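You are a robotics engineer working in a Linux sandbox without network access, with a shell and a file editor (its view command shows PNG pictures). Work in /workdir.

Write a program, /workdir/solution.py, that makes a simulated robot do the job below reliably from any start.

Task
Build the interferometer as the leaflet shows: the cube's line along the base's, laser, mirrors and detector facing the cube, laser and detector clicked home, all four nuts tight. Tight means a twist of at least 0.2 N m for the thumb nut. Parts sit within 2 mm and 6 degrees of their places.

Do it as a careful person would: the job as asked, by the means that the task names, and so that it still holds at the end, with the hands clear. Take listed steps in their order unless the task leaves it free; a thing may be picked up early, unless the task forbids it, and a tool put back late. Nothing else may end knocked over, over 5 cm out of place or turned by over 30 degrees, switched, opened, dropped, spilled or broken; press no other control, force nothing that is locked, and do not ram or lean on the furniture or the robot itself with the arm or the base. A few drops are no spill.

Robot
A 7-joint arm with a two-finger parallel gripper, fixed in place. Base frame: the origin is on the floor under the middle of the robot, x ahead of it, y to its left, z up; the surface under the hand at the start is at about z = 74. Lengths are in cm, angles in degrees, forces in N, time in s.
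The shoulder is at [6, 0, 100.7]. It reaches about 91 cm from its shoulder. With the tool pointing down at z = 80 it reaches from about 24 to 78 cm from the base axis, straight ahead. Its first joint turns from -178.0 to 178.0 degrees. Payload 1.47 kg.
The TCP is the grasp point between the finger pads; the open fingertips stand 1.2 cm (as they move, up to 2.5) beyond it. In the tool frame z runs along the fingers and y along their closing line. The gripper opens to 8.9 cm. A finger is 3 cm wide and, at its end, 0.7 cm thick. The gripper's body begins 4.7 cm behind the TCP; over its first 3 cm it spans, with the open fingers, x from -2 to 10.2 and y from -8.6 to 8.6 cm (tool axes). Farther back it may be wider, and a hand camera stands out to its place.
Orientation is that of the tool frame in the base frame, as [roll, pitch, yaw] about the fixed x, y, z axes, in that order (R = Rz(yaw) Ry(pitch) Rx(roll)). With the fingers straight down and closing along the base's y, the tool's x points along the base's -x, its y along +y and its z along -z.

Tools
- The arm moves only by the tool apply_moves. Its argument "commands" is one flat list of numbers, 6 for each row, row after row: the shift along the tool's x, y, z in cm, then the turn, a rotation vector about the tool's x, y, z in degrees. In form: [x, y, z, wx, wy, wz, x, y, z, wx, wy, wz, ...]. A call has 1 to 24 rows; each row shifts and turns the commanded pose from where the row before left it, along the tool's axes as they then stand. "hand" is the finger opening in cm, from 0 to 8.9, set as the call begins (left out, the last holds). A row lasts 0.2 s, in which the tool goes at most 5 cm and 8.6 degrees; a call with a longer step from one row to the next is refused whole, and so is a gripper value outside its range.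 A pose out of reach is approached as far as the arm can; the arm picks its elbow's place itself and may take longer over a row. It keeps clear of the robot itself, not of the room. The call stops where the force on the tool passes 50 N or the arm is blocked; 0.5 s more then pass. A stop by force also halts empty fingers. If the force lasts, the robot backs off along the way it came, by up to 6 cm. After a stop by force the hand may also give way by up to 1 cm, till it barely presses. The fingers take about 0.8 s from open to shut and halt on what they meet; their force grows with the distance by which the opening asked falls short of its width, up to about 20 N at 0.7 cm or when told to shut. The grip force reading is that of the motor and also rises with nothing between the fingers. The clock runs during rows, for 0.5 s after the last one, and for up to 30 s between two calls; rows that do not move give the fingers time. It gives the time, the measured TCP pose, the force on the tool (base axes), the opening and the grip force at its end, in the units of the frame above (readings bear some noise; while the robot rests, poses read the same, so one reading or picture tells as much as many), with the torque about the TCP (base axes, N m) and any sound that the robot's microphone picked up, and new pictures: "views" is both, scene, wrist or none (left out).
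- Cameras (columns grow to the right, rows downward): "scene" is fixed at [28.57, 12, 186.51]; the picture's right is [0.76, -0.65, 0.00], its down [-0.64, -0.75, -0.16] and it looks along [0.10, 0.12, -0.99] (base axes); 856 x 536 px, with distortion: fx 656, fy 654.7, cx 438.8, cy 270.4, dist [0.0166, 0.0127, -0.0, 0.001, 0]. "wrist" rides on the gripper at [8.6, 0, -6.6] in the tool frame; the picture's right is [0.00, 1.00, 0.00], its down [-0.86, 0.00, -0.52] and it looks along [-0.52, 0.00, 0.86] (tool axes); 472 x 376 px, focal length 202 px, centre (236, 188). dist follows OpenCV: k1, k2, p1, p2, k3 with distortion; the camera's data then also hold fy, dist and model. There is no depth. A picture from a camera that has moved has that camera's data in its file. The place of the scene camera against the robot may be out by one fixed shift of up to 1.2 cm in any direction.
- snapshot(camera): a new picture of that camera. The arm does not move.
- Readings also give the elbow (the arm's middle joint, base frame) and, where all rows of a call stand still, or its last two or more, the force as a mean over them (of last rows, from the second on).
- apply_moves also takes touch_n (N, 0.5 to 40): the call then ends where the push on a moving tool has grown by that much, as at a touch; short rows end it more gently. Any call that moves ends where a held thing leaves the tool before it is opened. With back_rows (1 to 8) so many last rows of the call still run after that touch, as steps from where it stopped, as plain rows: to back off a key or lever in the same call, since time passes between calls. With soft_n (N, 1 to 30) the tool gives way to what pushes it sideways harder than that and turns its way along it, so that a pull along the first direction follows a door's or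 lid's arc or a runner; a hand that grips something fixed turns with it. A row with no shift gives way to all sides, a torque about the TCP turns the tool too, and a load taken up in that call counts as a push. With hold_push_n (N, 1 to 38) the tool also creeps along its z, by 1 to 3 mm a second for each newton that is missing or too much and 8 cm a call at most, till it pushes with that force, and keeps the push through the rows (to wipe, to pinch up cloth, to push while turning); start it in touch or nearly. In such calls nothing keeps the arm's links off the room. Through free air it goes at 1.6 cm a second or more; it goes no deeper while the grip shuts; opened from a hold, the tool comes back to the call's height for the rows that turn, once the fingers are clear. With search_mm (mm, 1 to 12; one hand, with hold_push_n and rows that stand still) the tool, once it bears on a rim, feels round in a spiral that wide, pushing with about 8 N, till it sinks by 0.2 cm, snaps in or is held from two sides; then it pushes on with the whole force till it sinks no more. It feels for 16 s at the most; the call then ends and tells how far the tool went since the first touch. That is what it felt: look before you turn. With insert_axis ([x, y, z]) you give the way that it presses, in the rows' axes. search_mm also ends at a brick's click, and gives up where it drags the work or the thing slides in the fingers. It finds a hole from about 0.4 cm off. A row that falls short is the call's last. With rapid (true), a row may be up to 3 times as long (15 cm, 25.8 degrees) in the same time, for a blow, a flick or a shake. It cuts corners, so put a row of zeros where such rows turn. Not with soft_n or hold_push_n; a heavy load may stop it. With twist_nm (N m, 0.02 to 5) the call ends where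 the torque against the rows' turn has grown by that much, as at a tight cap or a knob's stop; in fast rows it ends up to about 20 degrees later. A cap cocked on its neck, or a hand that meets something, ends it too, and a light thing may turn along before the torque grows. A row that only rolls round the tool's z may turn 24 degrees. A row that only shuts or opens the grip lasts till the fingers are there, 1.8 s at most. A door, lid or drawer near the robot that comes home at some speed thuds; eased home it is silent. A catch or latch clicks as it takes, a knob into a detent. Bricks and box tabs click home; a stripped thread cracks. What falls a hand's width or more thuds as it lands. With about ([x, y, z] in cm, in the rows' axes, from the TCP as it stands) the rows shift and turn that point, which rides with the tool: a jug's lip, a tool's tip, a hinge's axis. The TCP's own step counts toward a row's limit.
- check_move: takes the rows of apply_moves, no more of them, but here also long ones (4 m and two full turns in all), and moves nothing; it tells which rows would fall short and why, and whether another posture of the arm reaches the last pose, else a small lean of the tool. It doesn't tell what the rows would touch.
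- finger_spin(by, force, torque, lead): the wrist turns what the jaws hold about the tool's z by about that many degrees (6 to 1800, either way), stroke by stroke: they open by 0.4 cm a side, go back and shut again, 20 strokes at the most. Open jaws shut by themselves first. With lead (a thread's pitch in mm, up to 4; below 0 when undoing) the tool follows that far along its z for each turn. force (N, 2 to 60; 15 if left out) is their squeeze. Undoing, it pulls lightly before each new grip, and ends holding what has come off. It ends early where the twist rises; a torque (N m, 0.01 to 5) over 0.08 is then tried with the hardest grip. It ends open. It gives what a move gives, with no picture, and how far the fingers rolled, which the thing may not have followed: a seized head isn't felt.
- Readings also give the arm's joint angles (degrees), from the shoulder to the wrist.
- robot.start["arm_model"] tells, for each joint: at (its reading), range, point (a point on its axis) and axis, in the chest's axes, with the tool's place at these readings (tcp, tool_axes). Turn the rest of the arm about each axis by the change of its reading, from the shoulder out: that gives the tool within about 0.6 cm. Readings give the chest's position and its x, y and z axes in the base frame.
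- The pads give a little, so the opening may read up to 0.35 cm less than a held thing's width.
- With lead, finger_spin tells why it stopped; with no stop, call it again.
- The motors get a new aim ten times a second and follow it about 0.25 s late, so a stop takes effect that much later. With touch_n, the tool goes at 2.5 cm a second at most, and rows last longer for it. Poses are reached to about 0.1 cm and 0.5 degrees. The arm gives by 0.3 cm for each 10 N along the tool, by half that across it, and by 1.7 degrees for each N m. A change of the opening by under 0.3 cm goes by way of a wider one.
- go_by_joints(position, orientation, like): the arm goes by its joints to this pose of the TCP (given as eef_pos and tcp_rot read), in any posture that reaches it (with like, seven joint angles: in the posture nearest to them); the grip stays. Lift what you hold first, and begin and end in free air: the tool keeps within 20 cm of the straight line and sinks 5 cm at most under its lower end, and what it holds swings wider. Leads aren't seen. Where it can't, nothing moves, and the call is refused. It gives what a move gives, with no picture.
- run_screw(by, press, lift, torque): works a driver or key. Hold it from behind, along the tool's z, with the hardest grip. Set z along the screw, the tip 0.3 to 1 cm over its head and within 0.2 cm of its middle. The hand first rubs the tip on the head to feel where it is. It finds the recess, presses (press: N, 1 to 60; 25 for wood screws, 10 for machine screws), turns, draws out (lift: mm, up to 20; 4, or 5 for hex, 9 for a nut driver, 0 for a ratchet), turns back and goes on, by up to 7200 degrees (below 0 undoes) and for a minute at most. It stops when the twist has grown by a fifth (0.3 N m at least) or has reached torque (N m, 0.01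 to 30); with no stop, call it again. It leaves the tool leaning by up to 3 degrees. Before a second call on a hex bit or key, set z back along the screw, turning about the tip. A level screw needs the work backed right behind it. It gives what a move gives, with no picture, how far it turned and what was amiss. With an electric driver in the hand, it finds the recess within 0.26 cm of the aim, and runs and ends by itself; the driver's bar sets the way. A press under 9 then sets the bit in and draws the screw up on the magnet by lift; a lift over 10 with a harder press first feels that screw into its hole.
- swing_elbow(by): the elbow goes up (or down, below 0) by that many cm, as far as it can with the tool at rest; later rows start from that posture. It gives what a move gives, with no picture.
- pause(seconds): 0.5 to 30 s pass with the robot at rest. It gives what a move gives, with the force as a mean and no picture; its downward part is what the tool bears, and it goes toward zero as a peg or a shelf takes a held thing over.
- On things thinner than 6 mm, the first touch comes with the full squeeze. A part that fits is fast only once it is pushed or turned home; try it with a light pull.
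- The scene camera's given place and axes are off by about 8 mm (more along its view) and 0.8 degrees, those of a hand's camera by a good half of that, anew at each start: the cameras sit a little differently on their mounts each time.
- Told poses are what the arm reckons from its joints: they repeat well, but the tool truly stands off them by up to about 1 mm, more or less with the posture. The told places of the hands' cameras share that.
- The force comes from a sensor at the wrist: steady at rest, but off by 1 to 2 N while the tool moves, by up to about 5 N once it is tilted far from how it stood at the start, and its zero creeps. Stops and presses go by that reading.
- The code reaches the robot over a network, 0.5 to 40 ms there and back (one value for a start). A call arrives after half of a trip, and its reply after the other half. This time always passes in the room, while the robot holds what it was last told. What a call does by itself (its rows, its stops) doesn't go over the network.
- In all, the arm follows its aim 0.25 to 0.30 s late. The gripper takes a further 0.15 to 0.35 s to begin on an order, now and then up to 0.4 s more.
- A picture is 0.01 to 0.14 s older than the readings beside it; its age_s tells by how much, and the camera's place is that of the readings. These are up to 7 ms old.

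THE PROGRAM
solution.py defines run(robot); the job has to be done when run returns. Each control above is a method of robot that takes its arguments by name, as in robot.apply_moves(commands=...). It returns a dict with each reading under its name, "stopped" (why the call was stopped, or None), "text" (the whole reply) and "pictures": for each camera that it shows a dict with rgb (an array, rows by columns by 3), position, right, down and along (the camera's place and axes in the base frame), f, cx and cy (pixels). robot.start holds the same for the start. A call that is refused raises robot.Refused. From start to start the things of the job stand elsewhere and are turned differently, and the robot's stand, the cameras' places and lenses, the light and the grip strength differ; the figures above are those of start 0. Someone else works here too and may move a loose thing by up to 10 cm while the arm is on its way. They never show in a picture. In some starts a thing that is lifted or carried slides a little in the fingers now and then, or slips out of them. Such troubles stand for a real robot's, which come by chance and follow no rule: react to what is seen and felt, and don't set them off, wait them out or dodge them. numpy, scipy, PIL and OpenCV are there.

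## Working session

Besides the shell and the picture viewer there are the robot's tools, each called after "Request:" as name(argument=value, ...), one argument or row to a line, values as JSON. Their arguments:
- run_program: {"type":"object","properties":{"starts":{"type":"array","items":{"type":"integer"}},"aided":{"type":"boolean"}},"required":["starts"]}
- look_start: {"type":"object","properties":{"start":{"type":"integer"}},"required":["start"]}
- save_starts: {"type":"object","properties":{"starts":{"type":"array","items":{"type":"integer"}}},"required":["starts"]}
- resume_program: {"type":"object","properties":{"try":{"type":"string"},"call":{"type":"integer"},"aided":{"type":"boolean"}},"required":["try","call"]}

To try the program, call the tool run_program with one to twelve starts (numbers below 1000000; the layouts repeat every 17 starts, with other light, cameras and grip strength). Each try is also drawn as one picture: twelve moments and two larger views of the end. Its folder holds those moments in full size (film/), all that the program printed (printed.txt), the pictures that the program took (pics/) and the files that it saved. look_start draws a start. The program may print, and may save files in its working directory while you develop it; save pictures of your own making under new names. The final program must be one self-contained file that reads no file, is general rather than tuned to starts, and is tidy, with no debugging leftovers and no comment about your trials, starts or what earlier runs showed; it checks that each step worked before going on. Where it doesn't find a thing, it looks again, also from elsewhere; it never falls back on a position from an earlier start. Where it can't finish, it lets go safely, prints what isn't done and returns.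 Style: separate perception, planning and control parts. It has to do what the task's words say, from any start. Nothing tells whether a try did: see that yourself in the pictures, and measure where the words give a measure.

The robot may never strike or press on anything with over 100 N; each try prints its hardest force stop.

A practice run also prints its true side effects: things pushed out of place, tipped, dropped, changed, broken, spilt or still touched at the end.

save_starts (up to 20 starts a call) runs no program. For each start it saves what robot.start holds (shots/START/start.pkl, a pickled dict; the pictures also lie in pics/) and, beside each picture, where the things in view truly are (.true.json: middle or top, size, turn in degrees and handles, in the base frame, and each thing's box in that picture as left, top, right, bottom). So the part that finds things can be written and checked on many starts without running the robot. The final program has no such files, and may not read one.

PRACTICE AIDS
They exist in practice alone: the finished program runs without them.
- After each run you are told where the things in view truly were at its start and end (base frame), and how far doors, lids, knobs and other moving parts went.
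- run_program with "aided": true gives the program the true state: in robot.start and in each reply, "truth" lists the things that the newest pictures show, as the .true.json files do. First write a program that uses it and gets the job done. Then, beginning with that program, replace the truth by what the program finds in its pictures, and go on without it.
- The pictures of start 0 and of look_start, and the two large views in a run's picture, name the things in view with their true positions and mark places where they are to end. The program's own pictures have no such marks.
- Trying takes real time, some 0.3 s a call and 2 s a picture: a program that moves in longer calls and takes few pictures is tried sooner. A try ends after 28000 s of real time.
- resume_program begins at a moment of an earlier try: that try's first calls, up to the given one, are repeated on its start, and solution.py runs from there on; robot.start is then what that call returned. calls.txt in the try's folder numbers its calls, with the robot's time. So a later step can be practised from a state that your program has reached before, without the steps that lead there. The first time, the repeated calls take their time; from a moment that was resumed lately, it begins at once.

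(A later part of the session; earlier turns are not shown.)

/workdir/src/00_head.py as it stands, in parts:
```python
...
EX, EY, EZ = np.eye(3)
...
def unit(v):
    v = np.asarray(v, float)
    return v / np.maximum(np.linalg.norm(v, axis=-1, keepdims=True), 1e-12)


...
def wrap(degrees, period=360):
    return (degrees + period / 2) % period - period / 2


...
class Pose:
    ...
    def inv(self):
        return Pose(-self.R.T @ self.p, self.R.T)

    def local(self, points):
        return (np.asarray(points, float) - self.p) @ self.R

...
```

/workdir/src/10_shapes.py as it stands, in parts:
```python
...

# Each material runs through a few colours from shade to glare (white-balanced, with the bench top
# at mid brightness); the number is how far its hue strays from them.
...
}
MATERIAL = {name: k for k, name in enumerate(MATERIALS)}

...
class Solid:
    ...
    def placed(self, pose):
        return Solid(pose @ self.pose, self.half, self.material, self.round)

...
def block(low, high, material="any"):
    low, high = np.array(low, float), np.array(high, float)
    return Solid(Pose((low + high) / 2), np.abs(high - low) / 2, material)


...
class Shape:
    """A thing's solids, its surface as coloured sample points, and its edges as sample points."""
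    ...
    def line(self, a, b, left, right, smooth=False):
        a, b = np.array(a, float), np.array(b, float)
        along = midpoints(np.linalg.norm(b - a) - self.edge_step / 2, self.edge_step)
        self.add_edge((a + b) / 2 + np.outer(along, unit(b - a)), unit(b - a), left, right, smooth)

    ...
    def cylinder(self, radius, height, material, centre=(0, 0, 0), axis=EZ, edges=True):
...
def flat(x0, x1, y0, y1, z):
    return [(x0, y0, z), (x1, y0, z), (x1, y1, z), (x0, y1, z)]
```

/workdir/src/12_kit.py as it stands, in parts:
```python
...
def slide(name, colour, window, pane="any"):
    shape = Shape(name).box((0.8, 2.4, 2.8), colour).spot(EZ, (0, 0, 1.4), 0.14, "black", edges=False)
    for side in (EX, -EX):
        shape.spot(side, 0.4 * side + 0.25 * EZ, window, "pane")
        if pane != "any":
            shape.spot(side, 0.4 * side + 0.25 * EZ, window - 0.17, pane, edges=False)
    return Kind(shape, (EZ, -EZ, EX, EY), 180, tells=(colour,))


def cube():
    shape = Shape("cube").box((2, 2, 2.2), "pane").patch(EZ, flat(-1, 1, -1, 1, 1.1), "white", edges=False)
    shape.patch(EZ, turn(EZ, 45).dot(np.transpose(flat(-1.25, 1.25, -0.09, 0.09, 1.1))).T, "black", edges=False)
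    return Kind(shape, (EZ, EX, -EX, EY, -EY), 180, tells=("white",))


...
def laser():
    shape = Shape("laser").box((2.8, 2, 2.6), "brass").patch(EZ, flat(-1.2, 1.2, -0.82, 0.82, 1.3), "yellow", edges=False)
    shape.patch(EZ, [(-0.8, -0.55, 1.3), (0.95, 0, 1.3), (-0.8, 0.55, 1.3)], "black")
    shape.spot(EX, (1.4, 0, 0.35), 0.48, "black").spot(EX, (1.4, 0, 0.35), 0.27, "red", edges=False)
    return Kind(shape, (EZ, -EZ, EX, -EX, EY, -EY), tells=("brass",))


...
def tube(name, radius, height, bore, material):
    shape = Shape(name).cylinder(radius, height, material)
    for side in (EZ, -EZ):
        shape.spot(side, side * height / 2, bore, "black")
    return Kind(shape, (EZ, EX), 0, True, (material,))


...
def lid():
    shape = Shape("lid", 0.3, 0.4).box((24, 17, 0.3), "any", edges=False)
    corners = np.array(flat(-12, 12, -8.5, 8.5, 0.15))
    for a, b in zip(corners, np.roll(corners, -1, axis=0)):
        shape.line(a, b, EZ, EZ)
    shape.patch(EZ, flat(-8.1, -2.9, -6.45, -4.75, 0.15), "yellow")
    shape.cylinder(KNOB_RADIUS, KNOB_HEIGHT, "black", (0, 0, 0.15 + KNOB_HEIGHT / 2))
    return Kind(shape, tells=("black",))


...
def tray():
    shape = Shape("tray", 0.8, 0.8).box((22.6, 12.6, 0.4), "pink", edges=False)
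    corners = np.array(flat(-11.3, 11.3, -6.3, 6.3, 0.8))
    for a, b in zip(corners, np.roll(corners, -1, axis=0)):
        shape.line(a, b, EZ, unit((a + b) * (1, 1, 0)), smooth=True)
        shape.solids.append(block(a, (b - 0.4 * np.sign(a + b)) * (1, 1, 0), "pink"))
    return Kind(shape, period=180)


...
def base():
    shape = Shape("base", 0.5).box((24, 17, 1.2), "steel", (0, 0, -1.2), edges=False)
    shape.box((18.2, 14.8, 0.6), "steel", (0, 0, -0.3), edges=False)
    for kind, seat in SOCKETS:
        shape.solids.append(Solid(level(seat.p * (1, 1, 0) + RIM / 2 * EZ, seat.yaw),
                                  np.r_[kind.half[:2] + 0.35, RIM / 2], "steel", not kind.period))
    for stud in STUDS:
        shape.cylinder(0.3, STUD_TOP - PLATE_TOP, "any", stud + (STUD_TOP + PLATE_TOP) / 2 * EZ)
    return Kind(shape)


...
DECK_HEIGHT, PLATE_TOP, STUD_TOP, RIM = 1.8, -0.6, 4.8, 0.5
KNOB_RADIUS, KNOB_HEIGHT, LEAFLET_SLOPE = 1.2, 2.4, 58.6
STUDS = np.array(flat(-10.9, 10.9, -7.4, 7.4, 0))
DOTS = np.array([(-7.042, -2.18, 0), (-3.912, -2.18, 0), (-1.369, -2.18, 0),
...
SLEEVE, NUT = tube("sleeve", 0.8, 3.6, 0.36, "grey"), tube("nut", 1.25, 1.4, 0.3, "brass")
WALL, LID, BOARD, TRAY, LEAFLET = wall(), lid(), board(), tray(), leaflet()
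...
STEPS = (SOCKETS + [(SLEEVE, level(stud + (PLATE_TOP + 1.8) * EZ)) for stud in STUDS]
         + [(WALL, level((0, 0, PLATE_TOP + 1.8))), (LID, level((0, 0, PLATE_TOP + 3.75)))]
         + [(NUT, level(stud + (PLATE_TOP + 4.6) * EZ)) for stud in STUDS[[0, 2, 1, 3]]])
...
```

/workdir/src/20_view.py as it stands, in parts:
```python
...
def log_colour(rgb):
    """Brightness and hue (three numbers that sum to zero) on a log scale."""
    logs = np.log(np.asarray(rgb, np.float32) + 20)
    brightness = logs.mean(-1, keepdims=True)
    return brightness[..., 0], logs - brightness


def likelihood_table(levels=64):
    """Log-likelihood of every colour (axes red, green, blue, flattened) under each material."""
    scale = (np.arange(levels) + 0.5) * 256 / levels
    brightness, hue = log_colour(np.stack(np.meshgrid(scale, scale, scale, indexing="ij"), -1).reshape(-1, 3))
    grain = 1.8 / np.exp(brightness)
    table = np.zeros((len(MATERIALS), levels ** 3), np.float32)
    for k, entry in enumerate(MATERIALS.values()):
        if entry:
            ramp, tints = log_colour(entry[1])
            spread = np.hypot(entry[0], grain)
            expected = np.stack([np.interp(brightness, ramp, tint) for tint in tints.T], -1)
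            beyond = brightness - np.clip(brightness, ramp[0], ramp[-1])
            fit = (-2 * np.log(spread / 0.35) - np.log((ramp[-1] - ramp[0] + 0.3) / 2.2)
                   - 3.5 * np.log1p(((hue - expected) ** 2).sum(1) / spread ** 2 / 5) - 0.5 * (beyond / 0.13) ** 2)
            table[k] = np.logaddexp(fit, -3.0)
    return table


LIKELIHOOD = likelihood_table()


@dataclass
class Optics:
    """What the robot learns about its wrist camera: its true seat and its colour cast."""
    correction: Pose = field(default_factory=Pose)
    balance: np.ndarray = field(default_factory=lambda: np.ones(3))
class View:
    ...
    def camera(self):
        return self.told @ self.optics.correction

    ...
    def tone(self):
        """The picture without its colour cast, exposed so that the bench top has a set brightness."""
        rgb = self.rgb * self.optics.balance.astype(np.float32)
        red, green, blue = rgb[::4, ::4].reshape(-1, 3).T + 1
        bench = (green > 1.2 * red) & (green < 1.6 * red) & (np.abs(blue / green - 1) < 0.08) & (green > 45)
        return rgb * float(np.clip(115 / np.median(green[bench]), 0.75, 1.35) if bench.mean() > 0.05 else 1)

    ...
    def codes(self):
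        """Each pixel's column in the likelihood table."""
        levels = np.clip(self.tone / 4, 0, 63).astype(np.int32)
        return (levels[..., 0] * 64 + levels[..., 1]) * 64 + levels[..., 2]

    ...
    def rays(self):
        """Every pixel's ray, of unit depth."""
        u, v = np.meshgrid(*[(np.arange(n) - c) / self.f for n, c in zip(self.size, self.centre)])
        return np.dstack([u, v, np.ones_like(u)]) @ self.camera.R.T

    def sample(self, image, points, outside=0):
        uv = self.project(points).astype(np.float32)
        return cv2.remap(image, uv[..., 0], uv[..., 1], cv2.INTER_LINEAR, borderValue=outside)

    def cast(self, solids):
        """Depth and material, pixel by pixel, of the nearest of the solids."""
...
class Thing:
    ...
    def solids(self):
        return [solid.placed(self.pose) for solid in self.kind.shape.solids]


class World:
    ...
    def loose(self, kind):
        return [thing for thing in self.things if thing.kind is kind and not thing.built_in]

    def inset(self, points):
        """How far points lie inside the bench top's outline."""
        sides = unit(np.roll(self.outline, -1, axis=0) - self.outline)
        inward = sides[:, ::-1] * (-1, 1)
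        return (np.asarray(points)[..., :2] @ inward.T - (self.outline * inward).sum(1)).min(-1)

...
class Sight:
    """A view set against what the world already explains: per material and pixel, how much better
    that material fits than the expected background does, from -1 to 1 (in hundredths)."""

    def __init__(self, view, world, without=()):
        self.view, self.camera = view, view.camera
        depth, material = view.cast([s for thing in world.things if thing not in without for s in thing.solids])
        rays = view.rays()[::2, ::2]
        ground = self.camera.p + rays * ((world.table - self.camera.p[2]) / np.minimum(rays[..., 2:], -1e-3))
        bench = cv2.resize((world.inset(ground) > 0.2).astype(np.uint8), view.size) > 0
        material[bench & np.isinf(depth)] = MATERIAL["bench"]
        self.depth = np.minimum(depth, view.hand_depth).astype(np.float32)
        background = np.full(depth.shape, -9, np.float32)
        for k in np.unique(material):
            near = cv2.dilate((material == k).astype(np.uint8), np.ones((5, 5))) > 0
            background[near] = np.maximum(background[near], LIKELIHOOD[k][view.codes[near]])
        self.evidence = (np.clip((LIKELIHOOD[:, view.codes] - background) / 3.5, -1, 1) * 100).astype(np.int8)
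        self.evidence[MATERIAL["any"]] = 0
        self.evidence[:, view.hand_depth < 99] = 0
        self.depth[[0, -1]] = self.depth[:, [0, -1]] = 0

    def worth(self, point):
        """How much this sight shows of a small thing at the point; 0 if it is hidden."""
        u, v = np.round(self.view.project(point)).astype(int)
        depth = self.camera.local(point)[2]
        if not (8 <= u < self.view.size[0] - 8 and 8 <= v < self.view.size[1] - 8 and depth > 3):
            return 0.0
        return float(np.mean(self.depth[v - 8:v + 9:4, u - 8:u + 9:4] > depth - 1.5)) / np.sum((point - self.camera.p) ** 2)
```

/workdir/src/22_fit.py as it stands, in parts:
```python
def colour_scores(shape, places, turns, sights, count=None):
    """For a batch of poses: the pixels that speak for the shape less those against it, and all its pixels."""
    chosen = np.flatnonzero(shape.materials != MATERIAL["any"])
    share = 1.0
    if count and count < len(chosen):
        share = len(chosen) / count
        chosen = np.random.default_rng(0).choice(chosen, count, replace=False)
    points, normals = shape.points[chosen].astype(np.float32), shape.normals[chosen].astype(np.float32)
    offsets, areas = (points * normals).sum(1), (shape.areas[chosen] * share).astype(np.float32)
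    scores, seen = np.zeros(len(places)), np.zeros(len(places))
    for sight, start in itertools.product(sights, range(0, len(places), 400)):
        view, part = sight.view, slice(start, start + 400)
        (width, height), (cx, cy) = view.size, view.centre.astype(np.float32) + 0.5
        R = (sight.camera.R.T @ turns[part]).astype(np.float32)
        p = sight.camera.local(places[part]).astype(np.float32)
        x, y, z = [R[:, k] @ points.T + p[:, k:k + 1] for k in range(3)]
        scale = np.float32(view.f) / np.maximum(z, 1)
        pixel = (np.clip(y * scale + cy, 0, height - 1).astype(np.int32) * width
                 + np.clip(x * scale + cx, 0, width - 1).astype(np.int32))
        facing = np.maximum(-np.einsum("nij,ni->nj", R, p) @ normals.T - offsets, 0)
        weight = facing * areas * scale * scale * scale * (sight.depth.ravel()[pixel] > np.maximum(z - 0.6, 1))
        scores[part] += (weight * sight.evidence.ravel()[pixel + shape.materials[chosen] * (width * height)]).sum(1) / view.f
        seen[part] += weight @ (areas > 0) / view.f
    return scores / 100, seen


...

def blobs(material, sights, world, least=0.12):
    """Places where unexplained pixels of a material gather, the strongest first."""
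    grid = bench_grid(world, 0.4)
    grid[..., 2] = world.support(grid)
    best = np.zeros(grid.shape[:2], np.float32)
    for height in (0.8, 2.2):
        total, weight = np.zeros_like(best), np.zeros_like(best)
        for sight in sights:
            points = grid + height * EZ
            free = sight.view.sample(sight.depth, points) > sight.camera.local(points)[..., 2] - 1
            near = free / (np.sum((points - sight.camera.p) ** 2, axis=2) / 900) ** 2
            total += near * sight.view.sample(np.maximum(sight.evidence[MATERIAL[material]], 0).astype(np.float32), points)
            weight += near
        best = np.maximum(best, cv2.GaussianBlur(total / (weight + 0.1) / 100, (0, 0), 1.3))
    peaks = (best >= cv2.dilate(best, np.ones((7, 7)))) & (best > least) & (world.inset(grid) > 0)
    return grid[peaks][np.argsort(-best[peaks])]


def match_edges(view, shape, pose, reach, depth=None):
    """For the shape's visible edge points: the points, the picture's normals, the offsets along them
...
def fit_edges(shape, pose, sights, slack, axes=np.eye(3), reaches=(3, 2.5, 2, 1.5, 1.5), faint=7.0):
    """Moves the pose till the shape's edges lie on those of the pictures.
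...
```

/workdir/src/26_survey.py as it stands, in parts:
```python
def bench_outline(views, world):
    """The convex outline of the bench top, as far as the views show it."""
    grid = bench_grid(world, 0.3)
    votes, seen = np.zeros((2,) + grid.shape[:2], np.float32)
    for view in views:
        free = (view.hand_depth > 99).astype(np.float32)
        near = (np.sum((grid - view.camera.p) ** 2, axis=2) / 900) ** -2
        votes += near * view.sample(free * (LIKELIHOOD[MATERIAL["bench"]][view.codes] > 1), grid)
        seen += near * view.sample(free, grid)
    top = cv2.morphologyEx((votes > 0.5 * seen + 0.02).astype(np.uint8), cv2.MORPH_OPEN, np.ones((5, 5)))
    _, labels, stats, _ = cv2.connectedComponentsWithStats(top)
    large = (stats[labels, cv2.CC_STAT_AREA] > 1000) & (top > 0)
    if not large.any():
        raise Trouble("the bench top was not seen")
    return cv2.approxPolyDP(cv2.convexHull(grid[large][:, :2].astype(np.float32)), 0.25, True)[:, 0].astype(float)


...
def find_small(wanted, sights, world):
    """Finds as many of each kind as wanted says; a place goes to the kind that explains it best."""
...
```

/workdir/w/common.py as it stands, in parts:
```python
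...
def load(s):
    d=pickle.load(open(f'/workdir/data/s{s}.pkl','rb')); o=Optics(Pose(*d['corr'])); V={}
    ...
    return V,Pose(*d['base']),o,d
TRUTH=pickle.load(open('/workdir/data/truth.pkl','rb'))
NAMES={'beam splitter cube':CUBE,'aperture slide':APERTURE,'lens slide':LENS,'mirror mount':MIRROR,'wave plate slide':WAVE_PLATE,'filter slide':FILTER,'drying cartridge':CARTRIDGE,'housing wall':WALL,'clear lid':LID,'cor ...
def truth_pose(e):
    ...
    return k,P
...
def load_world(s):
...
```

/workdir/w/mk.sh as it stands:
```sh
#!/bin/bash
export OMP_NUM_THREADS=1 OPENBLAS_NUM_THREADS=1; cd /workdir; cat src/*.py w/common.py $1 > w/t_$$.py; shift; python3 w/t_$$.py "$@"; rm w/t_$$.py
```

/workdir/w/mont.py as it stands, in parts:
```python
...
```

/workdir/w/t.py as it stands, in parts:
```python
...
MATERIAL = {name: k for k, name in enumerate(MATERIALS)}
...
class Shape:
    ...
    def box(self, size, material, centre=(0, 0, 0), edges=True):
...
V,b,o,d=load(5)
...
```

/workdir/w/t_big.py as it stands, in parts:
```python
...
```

View /workdir/w/m.png

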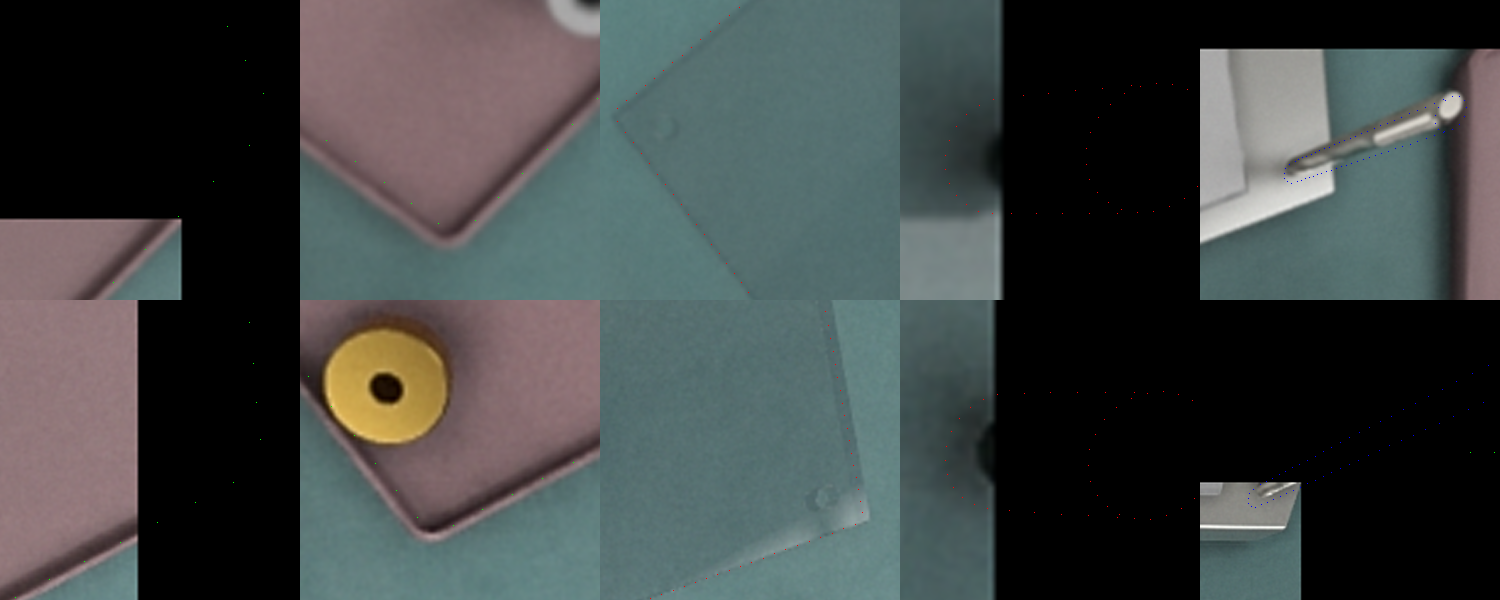

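```bash
cd /workdir && cat >> w/common.py <<'E'
def fit_params(make,x0,inst,slack=None,reaches=(3,2,1.5,1.2,1.2),faint=7):
    """make(x)->Shape; inst=[[pose,[(view,depth)]]]. Gauss-Newton on the edge offsets, poses eliminated."""
    x=np.array(x0,float); n=len(x)
    for reach in reaches:
        sh=make(x); D=[]
        for k in range(n):
            for eps in (1e-4,-1e-4):
                s2=make(x+eps*np.eye(n)[k])
                if len(s2.edges)==len(sh.edges): D.append((s2.edges[:,0]-sh.edges[:,0])/eps); break
        D=np.array(D); from scipy.spatial import cKDTree; tree=cKDTree(sh.edges[:,0]); H=np.eye(n)*4; g=np.zeros(n); res=[]
        for it in inst:
            if slack is not None: it[0]=fit_edges(sh,it[0],it[1],slack,reaches=(reach,),faint=faint)[0]
            P=it[0]; J=[];O=[];Wt=[]
            for v,dep in it[1]:
                pts,ac,of,st=match_edges(v,sh,P,reach,dep)
                if not len(pts): continue
                idx=tree.query(P.local(pts))[1]; c=v.camera; lo=c.local(pts)
                sl=np.c_[ac,-(ac*lo[:,:2]).sum(1)/lo[:,2]]*v.f/lo[:,2:]@c.R.T
                J.append(np.c_[np.einsum('knj,nj->nk',D[:,idx]@P.R.T,sl),sl,np.cross(pts-P.p,sl)]); O.append(of); Wt.append(np.clip((st/faint-0.5)/1.5,0,1)/(1+(of/(0.4*reach))**2))
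            if not J: continue
            J=np.vstack(J);O=np.concatenate(O);Wt=np.concatenate(Wt); A=J.T*Wt@J; bb=J.T*Wt@O; res.append(O[Wt>0.2])
            if slack is None: H+=A[:n,:n]; g+=bb[:n]
            else:
                Ci=np.linalg.inv(A[n:,n:]+np.diag(1/np.r_[slack[:3],np.radians(slack[3:])]**2)); H+=A[:n,:n]-A[:n,n:]@Ci@A[n:,:n]; g+=bb[:n]-A[:n,n:]@Ci@bb[n:]
        x+=np.linalg.solve(H,g)
    r=np.concatenate(res); print('  x',x.round(3).tolist(),'n',len(r),'mad %.2f'%np.median(abs(r))); return x
def hd(views): return [(v,v.hand_depth) for v in views]
E
cat > w/t1.py <<'E'
D={s:load_world(s) for s in (2,3,6,7,11,12,14)}
def tr(x):
    sh=Shape('t',1,0.5); c=np.array(flat(-x[0],x[0],-x[1],x[1],x[2]))
    for a,b in zip(c,np.roll(c,-1,0)): sh.line(a+unit(b-a),b-unit(b-a),EZ,unit((a+b)*(1,1,0)),True)
    return sh
print('tray'); fit_params(tr,[11.8,6.4,0.8],[[W.loose(TRAY)[0].pose,hd(V['survey']+V['close']+V['base'])] for V,W in D.values()],np.array([1,1,.001,.001,.001,2]),reaches=(6,4,3,2,2,1.5,1.5))
def st(x):
    sh=Shape('t',0.1,0.3)
    for k in range(4): sh.cylinder(x[8],x[9]-0.5,'any',(x[2*k],x[2*k+1],(x[9]+0.5)/2))
    return sh
print('studs')
for s,(V,W) in D.items(): fit_params(st,list(STUDS[:,:2].ravel())+[0.3,4.8],[[W.base.pose,hd(V['base'])]],reaches=(2,2,1.5,1.5,1.5,1.2,1.2))
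def pl(x):
    sh=Shape('t',1,0.4); c=np.array(flat(*x[:5]))
    for a,b in zip(c,np.roll(c,-1,0)): sh.line(a,b,EZ,unit((a+b)*(1,1,0)),True)
    return sh
print('plate')
for s,(V,W) in D.items(): fit_params(pl,[-12,12,-8.5,8.5,-0.6],[[W.base.pose,hd(V['base'])]])
def ld(x):
    sh=Shape('t',0.2,0.3); c=np.array(flat(-12,12,-8.5,8.5,0.15))
    for a,b in zip(c,np.roll(c,-1,0)): sh.line(a,b,EZ,EZ)
    c=np.array(flat(*x[:4],0.15))
    for a,b in zip(c,np.roll(c,-1,0)): sh.line(a,b,EZ,EZ)
    sh.cylinder(x[4],x[5]-0.8,'black',(x[6],x[7],0.95+(x[5]-0.8)/2)); sh.edges[:,0,2]+=x[8]
    keep=~((abs(sh.edges[:,0,2]-0.95-x[8])<1e-6)&~sh.smooth); sh.edges=sh.edges[keep]; sh.smooth=sh.smooth[keep]
    return sh
print('lid'); fit_params(ld,[-8.1,-2.9,-6.45,-4.75,1.2,2.4,0,0,0],[[[truth_pose(e)[1] for e in TRUTH[s] if e['name']=='clear lid'][0],hd(V['survey']+V['close'])] for s,(V,W) in D.items()],np.array([1,1,.001,.001,.001,2]),faint=4,reaches=(3,3,2,2,1.5,1.5,1.2))
print([e for e in TRUTH[3] if e['name'] in('clear lid','housing wall')],D[3][1].table)
E
w/mk.sh w/t1.py
```

```text
tray
  x [11.867, 6.354, 0.626] n 4056 mad 0.22
studs
  x [-10.839, -7.376, 10.86, -7.299, 10.836, 7.333, -10.834, 7.302, 0.272, 4.789] n 1074 mad 0.32
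  x [-10.833, -7.391, 10.866, -7.312, 10.891, 7.34, -10.865, 7.332, 0.263, 4.817] n 891 mad 0.39
  x [-10.866, -7.36, 10.849, -7.293, 10.84, 7.356, -10.829, 7.301, 0.268, 4.789] n 983 mad 0.35
  x [-10.852, -7.354, 10.872, -7.338, 10.84, 7.292, -10.822, 7.299, 0.249, 4.829] n 930 mad 0.37
  x [-10.831, -7.368, 10.87, -7.314, 10.858, 7.336, -10.825, 7.322, 0.269, 4.809] n 952 mad 0.38
  x [-10.831, -7.35, 10.875, -7.311, 10.855, 7.325, -10.823, 7.296, 0.252, 4.81] n 1071 mad 0.38
  x [-10.805, -7.333, 10.897, -7.319, 10.868, 7.336, -10.831, 7.309, 0.251, 4.8] n 1027 mad 0.36
plate
  x [-11.983, 11.995, -8.493, 8.474, -0.474] n 1294 mad 0.18
  x [-11.963, 11.996, -8.498, 8.464, -0.436] n 1331 mad 0.20
  x [-11.964, 12.016, -8.492, 8.484, -0.487] n 1332 mad 0.20
  x [-11.951, 12.001, -8.487, 8.465, -0.445] n 1310 mad 0.17
  x [-11.942, 11.99, -8.489, 8.456, -0.434] n 1331 mad 0.21
  x [-12.017, 12.043, -8.509, 8.501, -0.534] n 1335 mad 0.17
  x [-11.961, 11.987, -8.48, 8.461, -0.458] n 1304 mad 0.20
lid
  x [-8.041, -2.966, -6.324, -4.662, 1.229, 2.046, -0.003, 0.001, 0.207] n 9606 mad 0.23
[{'name': 'housing wall', 'centre': [61.9, 24.6, 75.8], 'size': [19.2, 15.8, 3.6], 'yaw': -22.0, 'tilt': 0, 'foot_top_z': [74.0, 77.6]}, {'name': 'clear lid', 'centre': [51.8, -40.5, 75.3], 'size': [24.0, 17.0, 2.7], 'yaw': -94.0, 'tilt': 0, 'foot_top_z': [74.0, 76.7]}] 73.93514987292214
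```

```bash
cd /workdir && python3 - <<'E'
s=open('src/12_kit.py').read()
s=s.replace('box((22.6, 12.6, 0.4), "pink"','box((23.7, 12.7, 0.4), "pink"').replace('flat(-11.3, 11.3, -6.3, 6.3, 0.8)','flat(-11.85, 11.85, -6.35, 6.35, 0.65)')
s=s.replace('flat(-10.9, 10.9, -7.4, 7.4, 0)','flat(-10.85, 10.85, -7.34, 7.34, 0)').replace('flat(-8.1, -2.9, -6.45, -4.75, 0.15)','flat(-8.07, -2.97, -6.35, -4.67, 0.15)').replace('shape.cylinder(0.3, STUD_TOP','shape.cylinder(0.27, STUD_TOP')
open('src/12_kit.py','w').write(s)
E
cat > w/t_small.py <<'E'
import collections
for s in map(int,sys.argv[1:]):
    V,W=load_world(s); t=time.time(); views=V['survey']+V['base'][:1]; S=[Sight(v,W) for v in views]
    wanted=collections.Counter(k for k,_ in STEPS if k is not WALL)
    F=find_small(wanted,S,W); out=[]; used=set()
    for e in TRUTH[s]:
        k,P=truth_pose(e)
        if k is WALL: continue
        c=[m for m in F if m.kind is k and np.linalg.norm((m.pose.p-P.p)[:2])<1.5]
        if not c: out.append(f'MISS {k.name} t{e["tilt"]} {W.base.pose.local(P.p).round(0)}'); continue
        m=c[0]; used.add(id(m)); dy=wrap(m.pose.yaw-P.yaw,k.period) if k.period and e['tilt']<1 else 0
        if np.linalg.norm(m.pose.p-P.p)>0.5 or abs(dy)>10 or abs(m.pose.tilt-e['tilt'])>12 or m.quality<0.35: out.append(f'{k.name} d{np.linalg.norm(m.pose.p-P.p):.1f} y{dy:.0f} t{m.pose.tilt:.0f}/{e["tilt"]} q{m.quality:.2f}')
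    nn=sum(e['name']=='thumb nut' for e in TRUTH[s])
    out+=[f'extra {m.kind.name} {W.base.pose.local(m.pose.p).round(0)} q{m.quality:.2f}' for m in F if id(m) not in used and (m.kind is not NUT or nn==4)]
    print(s,len(F),round(time.time()-t),' | '.join(out),flush=True)
    pickle.dump([(m.kind.name,m.pose.p,m.pose.R) for m in F],open(f'data/small{s}.pkl','wb'))
E
(w/mk.sh w/t_big.py 0 1 2 3 4 5 6 8 9 & w/mk.sh w/t_big.py 7 10 11 12 13 14 15 16; wait) >/dev/null; (w/mk.sh w/t_small.py 0 1 2 3 4 5 6 8 9 & w/mk.sh w/t_small.py 7 10 11 12 13 14 15 16; wait) | sort -n
```

```text
0 19 11 MISS cube t0 [-41.   1.  -1.] | aperture d0.2 y-3 t180/0 q0.70 | MISS wave plate t0 [-27.  -8.   0.] | MISS cartridge t91 [-33.  -3.  -1.] | MISS sleeve t0 [-10. -16.   0.] | MISS sleeve t0 [ 21. -15.   0.] | laser d0.1 y179 t180/0 q0.80 | MISS detector t0 [ -3. -13.  -0.] | nut d0.5 y0 t90/0 q0.81 | extra cartridge [68. 11. -1.] q0.98 | extra sleeve [ 66. -12.  -1.] q0.95 | extra cube [66.  8. -1.] q0.83 | extra detector [31. 28. -0.] q0.49 | extra sleeve [-33.  -3.  -1.] q0.82 | extra wave plate [20.  0. -1.] q0.61
1 18 11 cube d0.3 y-74 t90/0 q0.51 | aperture d0.3 y4 t180/0 q0.74 | MISS mirror t0 [-19. -11.   0.] | MISS wave plate t0 [-16.  -1.  -0.] | filter d0.2 y-5 t180/0 q0.36 | MISS cartridge t0 [-10. -19.  -1.] | MISS sleeve t0 [ 27. -21.  -0.] | laser d0.3 y-4 t90/0 q0.67 | MISS detector t0 [-16.   4.  -0.] | extra cartridge [ 66. -11.  -1.] q0.97 | extra detector [-24.  32.  -0.] q0.55 | extra sleeve [-10. -18.   0.] q0.76 | extra wave plate [26.  1. -1.] q0.46
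2 19 11 MISS cube t0 [-48.  -2.  -1.] | aperture d0.1 y-2 t180/0 q0.75 | lens d0.1 y1 t180/0 q0.68 | MISS cartridge t0 [-50. -19.  -0.] | MISS sleeve t0 [  2. -20.   0.] | laser d0.1 y-178 t0/0 q0.54 | MISS detector t0 [-36.  15.  -0.] | extra cartridge [ 66. -11.  -1.] q0.98 | extra cube [67.  8. -1.] q0.90 | extra sleeve [68. 10. -1.] q0.96 | extra detector [26. 32. -1.] q0.47
3 19 11 MISS cube t0 [-11. -18.  -1.] | aperture d0.1 y-8 t180/0 q0.66 | lens d0.1 y-3 t180/0 q0.52 | MISS wave plate t0 [  8. -14.  -0.] | filter d0.2 y5 t180/0 q0.36 | MISS cartridge t0 [-22. -15.   0.] | MISS sleeve t0 [ 24. -16.   0.] | laser d0.1 y-180 t90/0 q0.83 | MISS detector t0 [-17. -15.   0.] | nut d0.5 y0 t90/0 q0.80 | extra cartridge [ 66. -19.  -1.] q0.99 | extra cube [66.  7. -1.] q0.87 | extra sleeve [67. 11. -1.] q0.97 | extra detector [28. 32. -0.] q0.44 | extra wave plate [24. -0. -1.] q0.60
4 19 10 MISS cube t0 [-12. -16.  -1.] | aperture d0.2 y-6 t180/0 q0.60 | MISS mirror t0 [ -6. -16.  -0.] | filter d0.2 y1 t180/0 q0.61 | MISS cartridge t91 [-21. -20.  -1.] | MISS sleeve t0 [  7. -14.  -0.] | MISS sleeve t0 [-2. 12. -0.] | MISS sleeve t0 [ 33. -11.   0.] | MISS sleeve t0 [45.  1. -0.] | laser d0.2 y-174 t90/0 q0.80 | MISS detector t0 [-7. 12. -0.] | extra cube [ 67. -18.  -1.] q0.95 | extra cartridge [ 66. -10.  -1.] q0.99 | extra sleeve [67. 16. -1.] q0.97 | extra sleeve [67. 12. -1.] q0.96 | extra sleeve [67. 10. -1.] q0.96 | extra detector [28. 31. -0.] q0.53 | extra sleeve [67.  8. -1.] q0.96 | extra mirror [-21. -20.  -1.] q0.28
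5 19 12 cube d0.6 y-84 t90/0 q0.52 | aperture d0.3 y-3 t180/0 q0.66 | MISS cartridge t0 [-10. -18.  -1.] | MISS sleeve t0 [ 22. -16.   0.] | MISS sleeve t0 [ 34. -21.  -0.] | laser d0.2 y7 t90/0 q0.74 | MISS detector t0 [ -1. -18.  -0.] | extra cartridge [ 66. -12.  -1.] q0.98 | extra detector [31. 29. -0.] q0.53 | extra sleeve [-27. -25.  -1.] q0.85 | extra sleeve [-10. -18.  -1.] q0.53
6 19 11 MISS cube t0 [-26. -20.  -1.] | aperture d0.1 y-5 t180/0 q0.68 | filter d0.1 y-3 t180/0 q0.57 | MISS cartridge t91 [-31.  -3.  -1.] | MISS sleeve t0 [ -5. -13.   0.] | MISS sleeve t0 [35. -3.  0.] | laser d0.1 y-5 t90/0 q0.78 | MISS detector t21 [-21.  -4.   0.] | nut d0.5 y0 t90/0 q0.75 | extra cartridge [67. 11. -1.] q0.99 | extra cube [67.  9. -1.] q0.90 | extra sleeve [ 66. -11.  -1.] q0.95 | extra detector [28. 31. -0.] q0.48 | extra sleeve [-31.  -3.  -1.] q0.77
7 19 11 MISS cube t0 [-51.  -9.  -1.] | aperture d0.0 y-6 t180/0 q0.52 | MISS wave plate t0 [ -2. -14.  -0.] | filter d0.1 y-5 t180/0 q0.34 | MISS cartridge t0 [-28. -20.  -0.] | MISS sleeve t0 [  7. -15.   0.] | laser d0.1 y177 t90/0 q0.80 | MISS detector t0 [-16. -20.  -0.] | extra cartridge [ 66. -10.  -1.] q0.98 | extra cube [67.  7. -1.] q0.84 | extra sleeve [68.  8. -1.] q0.96 | extra detector [-10.  29.  -0.] q0.47 | extra wave plate [21. -1. -1.] q0.61
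8 19 11 cube d0.4 y71 t90/0 q0.47 | aperture d0.5 y-12 t180/0 q0.55 | lens d0.6 y-1 t0/0 q0.28 | mirror d0.5 y177 t90/0 q0.37 | MISS cartridge t0 [-13. -14.  -1.] | MISS sleeve t0 [36. -7.  0.] | laser d0.2 y-2 t90/0 q0.71 | MISS detector t0 [-13. -19.  -0.] | extra cartridge [ 66. -16.  -1.] q0.99 | extra detector [-25.  28.  -0.] q0.41 | extra sleeve [-12. -15.  -1.] q0.55
9 19 12 MISS cube t0 [-15.  -0.  -1.] | aperture d0.3 y0 t90/0 q0.68 | filter d0.1 y-4 t180/0 q0.54 | MISS sleeve t0 [34. -8.  0.] | laser d0.2 y1 t90/0 q0.77 | nut d0.6 y0 t90/0 q0.80 | nut d0.6 y0 t90/0 q0.76 | MISS cartridge t0 [-32.  -1.  -1.] | MISS wave plate t0 [-51.  -6.  -0.] | MISS detector t0 [-42.  -2.  -0.] | extra cartridge [66. -8. -1.] q0.98 | extra cube [ 66. -16.  -1.] q0.95 | extra sleeve [68. 11. -1.] q0.96 | extra detector [-28.  33.  -0.] q0.47 | extra wave plate [24.  5. -1.] q0.55
10 19 11 MISS cube t0 [ -0. -12.  -1.] | MISS wave plate t0 [ 11. -17.  -0.] | MISS cartridge t0 [  8. -21.  -1.] | MISS sleeve t0 [ 37. -22.  -0.] | laser d0.3 y0 t90/0 q0.80 | MISS detector t0 [-45.  10.  -0.] | extra cartridge [68. 11. -1.] q0.99 | extra sleeve [ 66. -12.  -1.] q0.96 | extra cube [67.  8. -1.] q0.90 | extra detector [26. 28. -0.] q0.48 | extra wave plate [27.  2. -1.] q0.48
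11 18 11 MISS cube t0 [-38. -20.  -1.] | MISS mirror t0 [-13. -16.  -0.] | wave plate d0.2 y13 t0/0 q0.41 | filter d0.1 y-3 t180/0 q0.51 | MISS cartridge t0 [ -8. -14.  -0.] | MISS sleeve t0 [ 34. -22.   0.] | laser d0.2 y-2 t90/0 q0.80 | MISS detector t0 [-15.   7.  -0.] | extra cartridge [68.  9. -0.] q0.99 | extra cube [67.  7. -1.] q0.88 | extra sleeve [ 65. -11.  -1.] q0.95 | extra detector [12. 28. -0.] q0.54
12 17 11 MISS cube t0 [-27. -10.   0.] | MISS mirror t0 [ -6. -20.  -0.] | MISS wave plate t0 [-31. -20.  -0.] | MISS filter t0 [-15. -23.  -0.] | MISS cartridge t0 [-49.  -8.  -1.] | MISS sleeve t0 [24. -7.  0.] | laser d0.2 y179 t90/0 q0.76 | MISS detector t0 [-22. -12.   0.] | extra cube [ 67. -16.  -1.] q0.94 | extra cartridge [ 66. -11.  -1.] q0.98 | extra sleeve [67. 10. -1.] q0.97 | extra detector [11. 27. -0.] q0.33 | extra wave plate [44. 13. -1.] q0.54
13 19 11 MISS cube t0 [ -8. -12.  -1.] | aperture d0.1 y-4 t180/0 q0.73 | lens d0.0 y-0 t180/0 q0.49 | mirror d0.1 y-7 t180/0 q0.31 | mirror d0.1 y0 t0/0 q0.26 | MISS wave plate t0 [-48.  -3.  -0.] | MISS cartridge t0 [-38.  10.  -0.] | MISS sleeve t0 [ 13. -17.   0.] | laser d0.1 y1 t90/0 q0.78 | MISS detector t0 [-22. -15.   0.] | extra cartridge [ 66. -14.  -1.] q0.97 | extra cube [67.  9. -1.] q0.87 | extra sleeve [68. 11. -1.] q0.96 | extra detector [25. 29. -0.] q0.53 | extra wave plate [26.  1. -1.] q0.45
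14 19 12 MISS cube t0 [-46. -12.  -1.] | aperture d0.2 y-2 t90/0 q0.61 | MISS wave plate t0 [-40.  -7.   0.] | MISS cartridge t0 [-43.  10.  -1.] | MISS sleeve t0 [ 40. -12.   0.] | MISS detector t0 [-28. -20.  -0.] | nut d0.6 y0 t90/0 q0.74 | extra cartridge [67. 11. -1.] q0.99 | extra sleeve [ 66. -12.  -1.] q0.96 | extra cube [67.  9. -1.] q0.90 | extra detector [-25.  30.  -0.] q0.35 | extra wave plate [20.  1. -1.] q0.59
15 19 10 MISS cube t0 [-19. -22.  -1.] | aperture d0.1 y1 t180/0 q0.64 | MISS wave plate t0 [ -0. -14.  -0.] | filter d0.1 y-3 t180/0 q0.52 | MISS cartridge t0 [-12. -20.  -0.] | MISS sleeve t0 [ 8. 14.  0.] | MISS sleeve t0 [40. -6.  0.] | MISS sleeve t0 [ 11. -12.   0.] | MISS sleeve t0 [ 37. -21.   0.] | laser d0.2 y-176 t180/0 q0.74 | MISS detector t0 [-45.  -4.  -0.] | nut d0.6 y0 t90/0 q0.68 | extra cartridge [ 67. -15.  -1.] q0.99 | extra cube [67. -4. -1.] q0.92 | extra sleeve [ 65. -11.  -1.] q0.95 | extra sleeve [67. 14. -1.] q0.96 | extra sleeve [67. 11. -1.] q0.96 | extra sleeve [67.  9. -1.] q0.96 | extra detector [-32.  29.  -0.] q0.49 | extra wave plate [31. 18. -1.] q0.47
16 18 11 cube d0.3 y-6 t90/0 q0.48 | aperture d0.1 y-1 t180/0 q0.64 | MISS mirror t0 [-19. -21.  -0.] | MISS cartridge t0 [ -6. -20.  -1.] | MISS sleeve t0 [37. -9.  0.] | MISS sleeve t0 [ 22. -16.   0.] | laser d0.8 y0 t90/19 q0.60 | MISS detector t0 [-22. -20.  -0.] | nut d0.6 y0 t90/0 q0.75 | extra cartridge [68. 10. -1.] q0.99 | extra sleeve [ 66. -13.  -1.] q0.94 | extra detector [28. 27. -1.] q0.50 | extra sleeve [-20. -24.  -1.] q0.69
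```

```bash
cd /workdir && cat > w/t1.py <<'E'
C={}
for s in range(17):
    V,W=load_world(s)
    for v in V['survey'][::2]:
        sol=[so for t in W.things for so in t.solids]+[so.placed(truth_pose(x)[1]) for x in TRUTH[s] for so in NAMES[x['name']].shape.solids]
        dep,mat=v.cast(sol); r=v.rays(); g=v.camera.p+r*((W.table-v.camera.p[2])/np.minimum(r[...,2:],-1e-3)); ins=W.inset(g)
        free=cv2.erode((v.hand_depth>99).astype(np.uint8),np.ones((9,9)))>0
        M={'bench':np.isinf(dep)&(ins>3),'floor':np.isinf(dep)&(ins<-2)&(W.base.pose.local(g)[...,1]<0)}
        for n in ('board','pink','paper','steel'): M[n]=mat==MATERIAL[n]
        for n,m in M.items():
            m=(cv2.erode(m.astype(np.uint8),np.ones((5,5)))>0)&free; C.setdefault(n,[]).append(v.tone[m][::23])
for n in C:
    c=np.vstack(C[n]); br,h=log_colour(c); o=np.argsort(br); N=len(o); out=[]
    for a,bb in ((0.001,0.004),(0.005,0.02),(0.05,0.15),(0.35,0.65),(0.85,0.97),(0.99,0.999)):
        x=c[o[int(a*N):int(bb*N)+1]]; hh=log_colour(x)[1]
        out.append('%s %.3f'%(tuple(int(t) for t in np.median(x,0)),np.median(np.linalg.norm(hh-np.median(hh,0),axis=1))))
    print(n,N,*out)
for s in (0,5,9):
    V,W=load_world(s); print(W.base.pose.local(np.c_[W.outline,0*W.outline[:,0]])[:,:2].round(0).tolist())
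E
w/mk.sh w/t1.py
```

```text
bench 259398 (37, 49, 47) 0.018 (49, 66, 65) 0.014 (69, 92, 91) 0.013 (85, 115, 113) 0.011 (100, 130, 130) 0.011 (115, 147, 147) 0.010
floor 81056 (17, 18, 17) 0.025 (21, 21, 21) 0.022 (28, 28, 27) 0.017 (141, 142, 141) 0.005 (173, 175, 174) 0.005 (201, 203, 202) 0.004
board 34537 (65, 65, 57) 0.027 (85, 84, 75) 0.017 (139, 137, 128) 0.006 (177, 176, 165) 0.004 (196, 195, 183) 0.005 (216, 216, 205) 0.005
pink 30777 (57, 38, 21) 0.335 (68, 52, 50) 0.033 (119, 96, 98) 0.010 (138, 112, 115) 0.008 (147, 121, 123) 0.007 (212, 177, 101) 0.081
paper 7047 (38, 39, 34) 0.032 (53, 55, 50) 0.041 (57, 73, 71) 0.034 (101, 100, 94) 0.017 (150, 149, 141) 0.005 (169, 168, 158) 0.003
steel 59600 (23, 23, 22) 0.028 (33, 34, 33) 0.022 (71, 73, 71) 0.013 (134, 134, 130) 0.013 (160, 160, 159) 0.005 (183, 183, 182) 0.006
[[65.0, 20.0], [37.0, 44.0], [-30.0, 42.0], [-64.0, 22.0], [-65.0, -23.0], [-1.0, -24.0], [65.0, -24.0], [65.0, -6.0]]
[[65.0, 21.0], [36.0, 44.0], [-32.0, 43.0], [-65.0, 22.0], [-65.0, -24.0], [-21.0, -24.0], [65.0, -23.0]]
[[65.0, 19.0], [41.0, 44.0], [-30.0, 42.0], [-65.0, 23.0], [-65.0, -23.0], [-64.0, -23.0], [65.0, -23.0], [65.0, -5.0]]
```

```bash
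cd /workdir && python3 - <<'E'
s=open('src/10_shapes.py').read()
a=s.index('# Each material runs'); b=s.index('MATERIAL = {name')
s=s[:a]+'''# For each material: how far its hue strays, then the colours that it runs through on upright faces
# and on faces that are turned up to the light (white-balanced, the bench top at mid brightness).
MATERIALS = {
    "bench": (0.022, [(33, 44, 42), (49, 66, 65)], [(69, 92, 91), (85, 115, 113), (118, 150, 150)]),
    "floor": (0.018, [(17, 18, 17), (90, 91, 90)], [(120, 121, 120), (205, 207, 206)]),
    "board": (0.02, [(65, 65, 57), (139, 137, 128)], [(150, 148, 139), (177, 176, 165), (220, 220, 208)]),
    "pink": (0.025, [(62, 48, 47), (100, 80, 81)], [(110, 88, 90), (138, 112, 115), (165, 137, 139)]),
    "paper": (0.03, [(45, 46, 42), (101, 100, 94), (165, 164, 154)], [(101, 100, 94), (175, 174, 163)]),
    "steel": (0.025, [(23, 23, 22), (134, 134, 130)], [(60, 61, 60), (160, 160, 159), (250, 250, 250)]),
    "grey": (0.025, [(48, 54, 53), (80, 85, 84), (125, 128, 126)], [(125, 127, 126), (215, 215, 215)]),
    "white": (0.025, [(65, 72, 70), (135, 138, 135)], [(150, 152, 150), (235, 235, 232)]),
    "black": (0.045, [(6, 10, 9), (18, 24, 23), (32, 38, 36)], [(24, 27, 26), (72, 74, 72)]),
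    "ink": (0.14, [(14, 14, 8), (40, 34, 18)], [(35, 32, 15), (75, 70, 45)]),
    "purple": (0.07, [(18, 18, 40), (30, 27, 59), (48, 38, 84)], [(64, 45, 96), (99, 73, 142), (165, 120, 225)]),
    "blue": (0.07, [(9, 22, 40), (15, 35, 57), (26, 50, 82)], [(34, 56, 94), (56, 88, 143), (90, 138, 215)]),
    "red": (0.1, [(28, 10, 8), (48, 16, 13), (75, 25, 20)], [(105, 30, 24), (155, 50, 44), (225, 80, 70)]),
    "yellow": (0.1, [(42, 48, 10), (60, 66, 20), (90, 88, 26)], [(125, 108, 24), (190, 166, 45), (240, 222, 85)]),
    "brass": (0.1, [(36, 38, 18), (53, 53, 24), (100, 82, 36)], [(105, 84, 37), (149, 122, 58), (238, 208, 115)]),
    "orange": (0.09, [(55, 38, 20), (100, 62, 30)], [(150, 88, 38), (185, 110, 50), (215, 140, 80)]),
    "green": (0.06, [(12, 28, 19), (23, 47, 32), (32, 58, 40)], [(42, 76, 52), (66, 100, 75), (85, 125, 95)]),
    "pane": (0.06, [(28, 48, 50), (45, 72, 75), (95, 115, 115)], [(60, 80, 82), (140, 145, 145), (245, 245, 245)]),
    "ruby": (0.12, [(22, 6, 5), (35, 16, 15), (55, 30, 28)], [(35, 14, 13), (70, 22, 20), (230, 90, 80)]),
    "pins": (0.12, [(22, 36, 21), (60, 66, 40)], [(60, 85, 50), (150, 140, 70)]),
    "any": None,
}
'''+s[b:]
open('src/10_shapes.py','w').write(s)

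s=open('src/20_view.py').read()
a=s.index('def likelihood_table'); b=s.index('LIKELIHOOD = likelihood_table()')
s=s[:a]+'''def likelihood_table(levels=64):
    """Log-likelihood of every colour (axes red, green, blue, flattened) for each material, in the
    shade and in the light."""
    scale = (np.arange(levels) + 0.5) * 256 / levels
    brightness, hue = log_colour(np.stack(np.meshgrid(scale, scale, scale, indexing="ij"), -1).reshape(-1, 3))
    grain = 1.8 / np.exp(brightness)
    table = np.zeros((len(MATERIALS), 2, levels ** 3), np.float32)
    for k, entry in enumerate(MATERIALS.values()):
        if entry:
            ramp, tints = log_colour(sorted(entry[1] + entry[2], key=sum))
            spread = np.hypot(entry[0], grain)
            expected = np.stack([np.interp(brightness, ramp, tint) for tint in tints.T], -1)
            fit = -2 * np.log(spread / 0.35) - 3.5 * np.log1p(((hue - expected) ** 2).sum(1) / spread ** 2 / 5)

            def within(low, high):
                beyond = brightness - np.clip(brightness, low, high)
                return -np.log((high - low + 0.3) / 2.2) - 0.5 * (beyond / 0.13) ** 2

            for lit, colours in enumerate(entry[1:]):
                usual = within(*log_colour(colours)[0][[0, -1]])
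                table[k, lit] = np.logaddexp(fit + np.logaddexp(usual, within(ramp[0], ramp[-1]) - 2.5), -3.0)
    return table


'''+s[b:]
s=s.replace('LIKELIHOOD = likelihood_table()','LIKELIHOOD = likelihood_table()\nANY_LIGHT = LIKELIHOOD.max(1) - 0.3')
s=s.replace('''        material[bench & np.isinf(depth)] = MATERIAL["bench"]
''','''        material = np.where(np.isinf(depth), np.where(bench, MATERIAL["bench"], MATERIAL["floor"]), material)
''')
s=s.replace('LIKELIHOOD[k][view.codes[near]])','ANY_LIGHT[k][view.codes[near]])')
s=s.replace('''        self.evidence = (np.clip((LIKELIHOOD[:, view.codes] - background) / 3.5, -1, 1) * 100).astype(np.int8)''','''        self.evidence = np.clip((LIKELIHOOD[:, :, view.codes] - background) * 20, -100, 120).astype(np.int8)''')
s=s.replace("self.evidence[:, view.hand_depth < 99] = 0","self.evidence[:, :, view.hand_depth < 99] = 0")
s=s.replace('''per material and pixel, how much better
    that material fits than the expected background does, from -1 to 1 (in hundredths)."""''','''per material, lighting and pixel, how
    much better that material fits than the expected background does (100 is a clear yes)."""''')
open('src/20_view.py','w').write(s)

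s=open('src/22_fit.py').read()
s=s.replace('''    for sight, start in itertools.product(sights, range(0, len(places), 400)):
        view, part = sight.view, slice(start, start + 400)
''','''    for start, sight in itertools.product(range(0, len(places), 400), sights):
        view, part = sight.view, slice(start, start + 400)
        if sight is sights[0]:
            rows = 2 * shape.materials[chosen] + (turns[part, 2] @ normals.T > 0.55)
''')
s=s.replace("[pixel + shape.materials[chosen] * (width * height)]","[pixel + rows * (width * height)]")
s=s.replace('''            total += near * sight.view.sample(np.maximum(sight.evidence[MATERIAL[material]], 0).astype(np.float32), points)
''','''            total += near * sight.view.sample(sight.evidence[MATERIAL[material]].max(0).clip(0).astype(np.float32), points)
''')
s=s.replace('''        best = np.maximum(best, cv2.GaussianBlur(total / (weight + 0.1) / 100, (0, 0), 1.3))''','''        mean = total / (weight + 0.1) / 100
        best = np.maximum(best, cv2.GaussianBlur(mean, (0, 0), 1.3) - cv2.GaussianBlur(mean, (0, 0), 6))''')
s=s.replace("least=0.12","least=0.08")
open('src/22_fit.py','w').write(s)
s=open('src/26_survey.py').read()
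s=s.replace('(LIKELIHOOD[MATERIAL["bench"]][view.codes] > 1)','(ANY_LIGHT[MATERIAL["bench"]][view.codes] > 1)')
open('src/26_survey.py','w').write(s)
s=open('src/12_kit.py').read()
s=s.replace('(-0.8, 0.55, 1.3)], "black")','(-0.8, 0.55, 1.3)], "ink")').replace('0.48, "black")','0.48, "ink")').replace('0.14, "black", edges=False','0.2, "any", edges=False').replace('0.09, 1.1))).T, "black"','0.09, 1.1))).T, "any"').replace('-0.09, 0.09','-0.16, 0.16').replace('bore, "black")','bore, "any")')
s=s.replace('''box((24, 17, 0.3), "any", edges=False)
''','''box((24, 17, 0.3), "any", edges=False)
    shape.solids[0].material = "pane"
''').replace('''    shape.cylinder(KNOB_RADIUS, KNOB_HEIGHT, "black", (0, 0, 0.15 + KNOB_HEIGHT / 2))
''','''    shape.cylinder(KNOB_RADIUS, KNOB_HEIGHT, "black", (0, 0, 0.15 + KNOB_HEIGHT / 2))
    shape.solids.append(block((-8.2, -6.5, 0), (-2.8, -4.5, 0.16), "yellow"))
''')
open('src/12_kit.py','w').write(s)
E
cat > w/t1.py <<'E'
# face textures from the close-ups of two starts
ims=[];lab=[]
for s in (0,1):
    L=pickle.load(open(f'runs/005_start{s}/shots.pkl','rb'))
    print([(p['tag']) for p in L][::4], L[0].keys())
E
w/mk.sh w/t1.py
```

```text
['base', 'base', 'base', 'beam splitter cube', 'aperture slide', 'lens slide', 'mirror mount', 'mirror mount', 'wave plate slide', 'filter slide', 'drying cartridge', 'housing wall', 'corner sleeve', 'laser module', 'detector module'] dict_keys(['position', 'right', 'down', 'along', 'f', 'cx', 'cy', 'age_s', 'rgb', 'tcp', 'R', 'tag', 'truth', 'width'])
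['base', 'base', 'base', 'beam splitter cube', 'aperture slide', 'lens slide', 'mirror mount', 'mirror mount', 'wave plate slide', 'filter slide', 'drying cartridge', 'laser module', 'detector module'] dict_keys(['position', 'right', 'down', 'along', 'f', 'cx', 'cy', 'age_s', 'rgb', 'tcp', 'R', 'tag', 'truth', 'width'])
```

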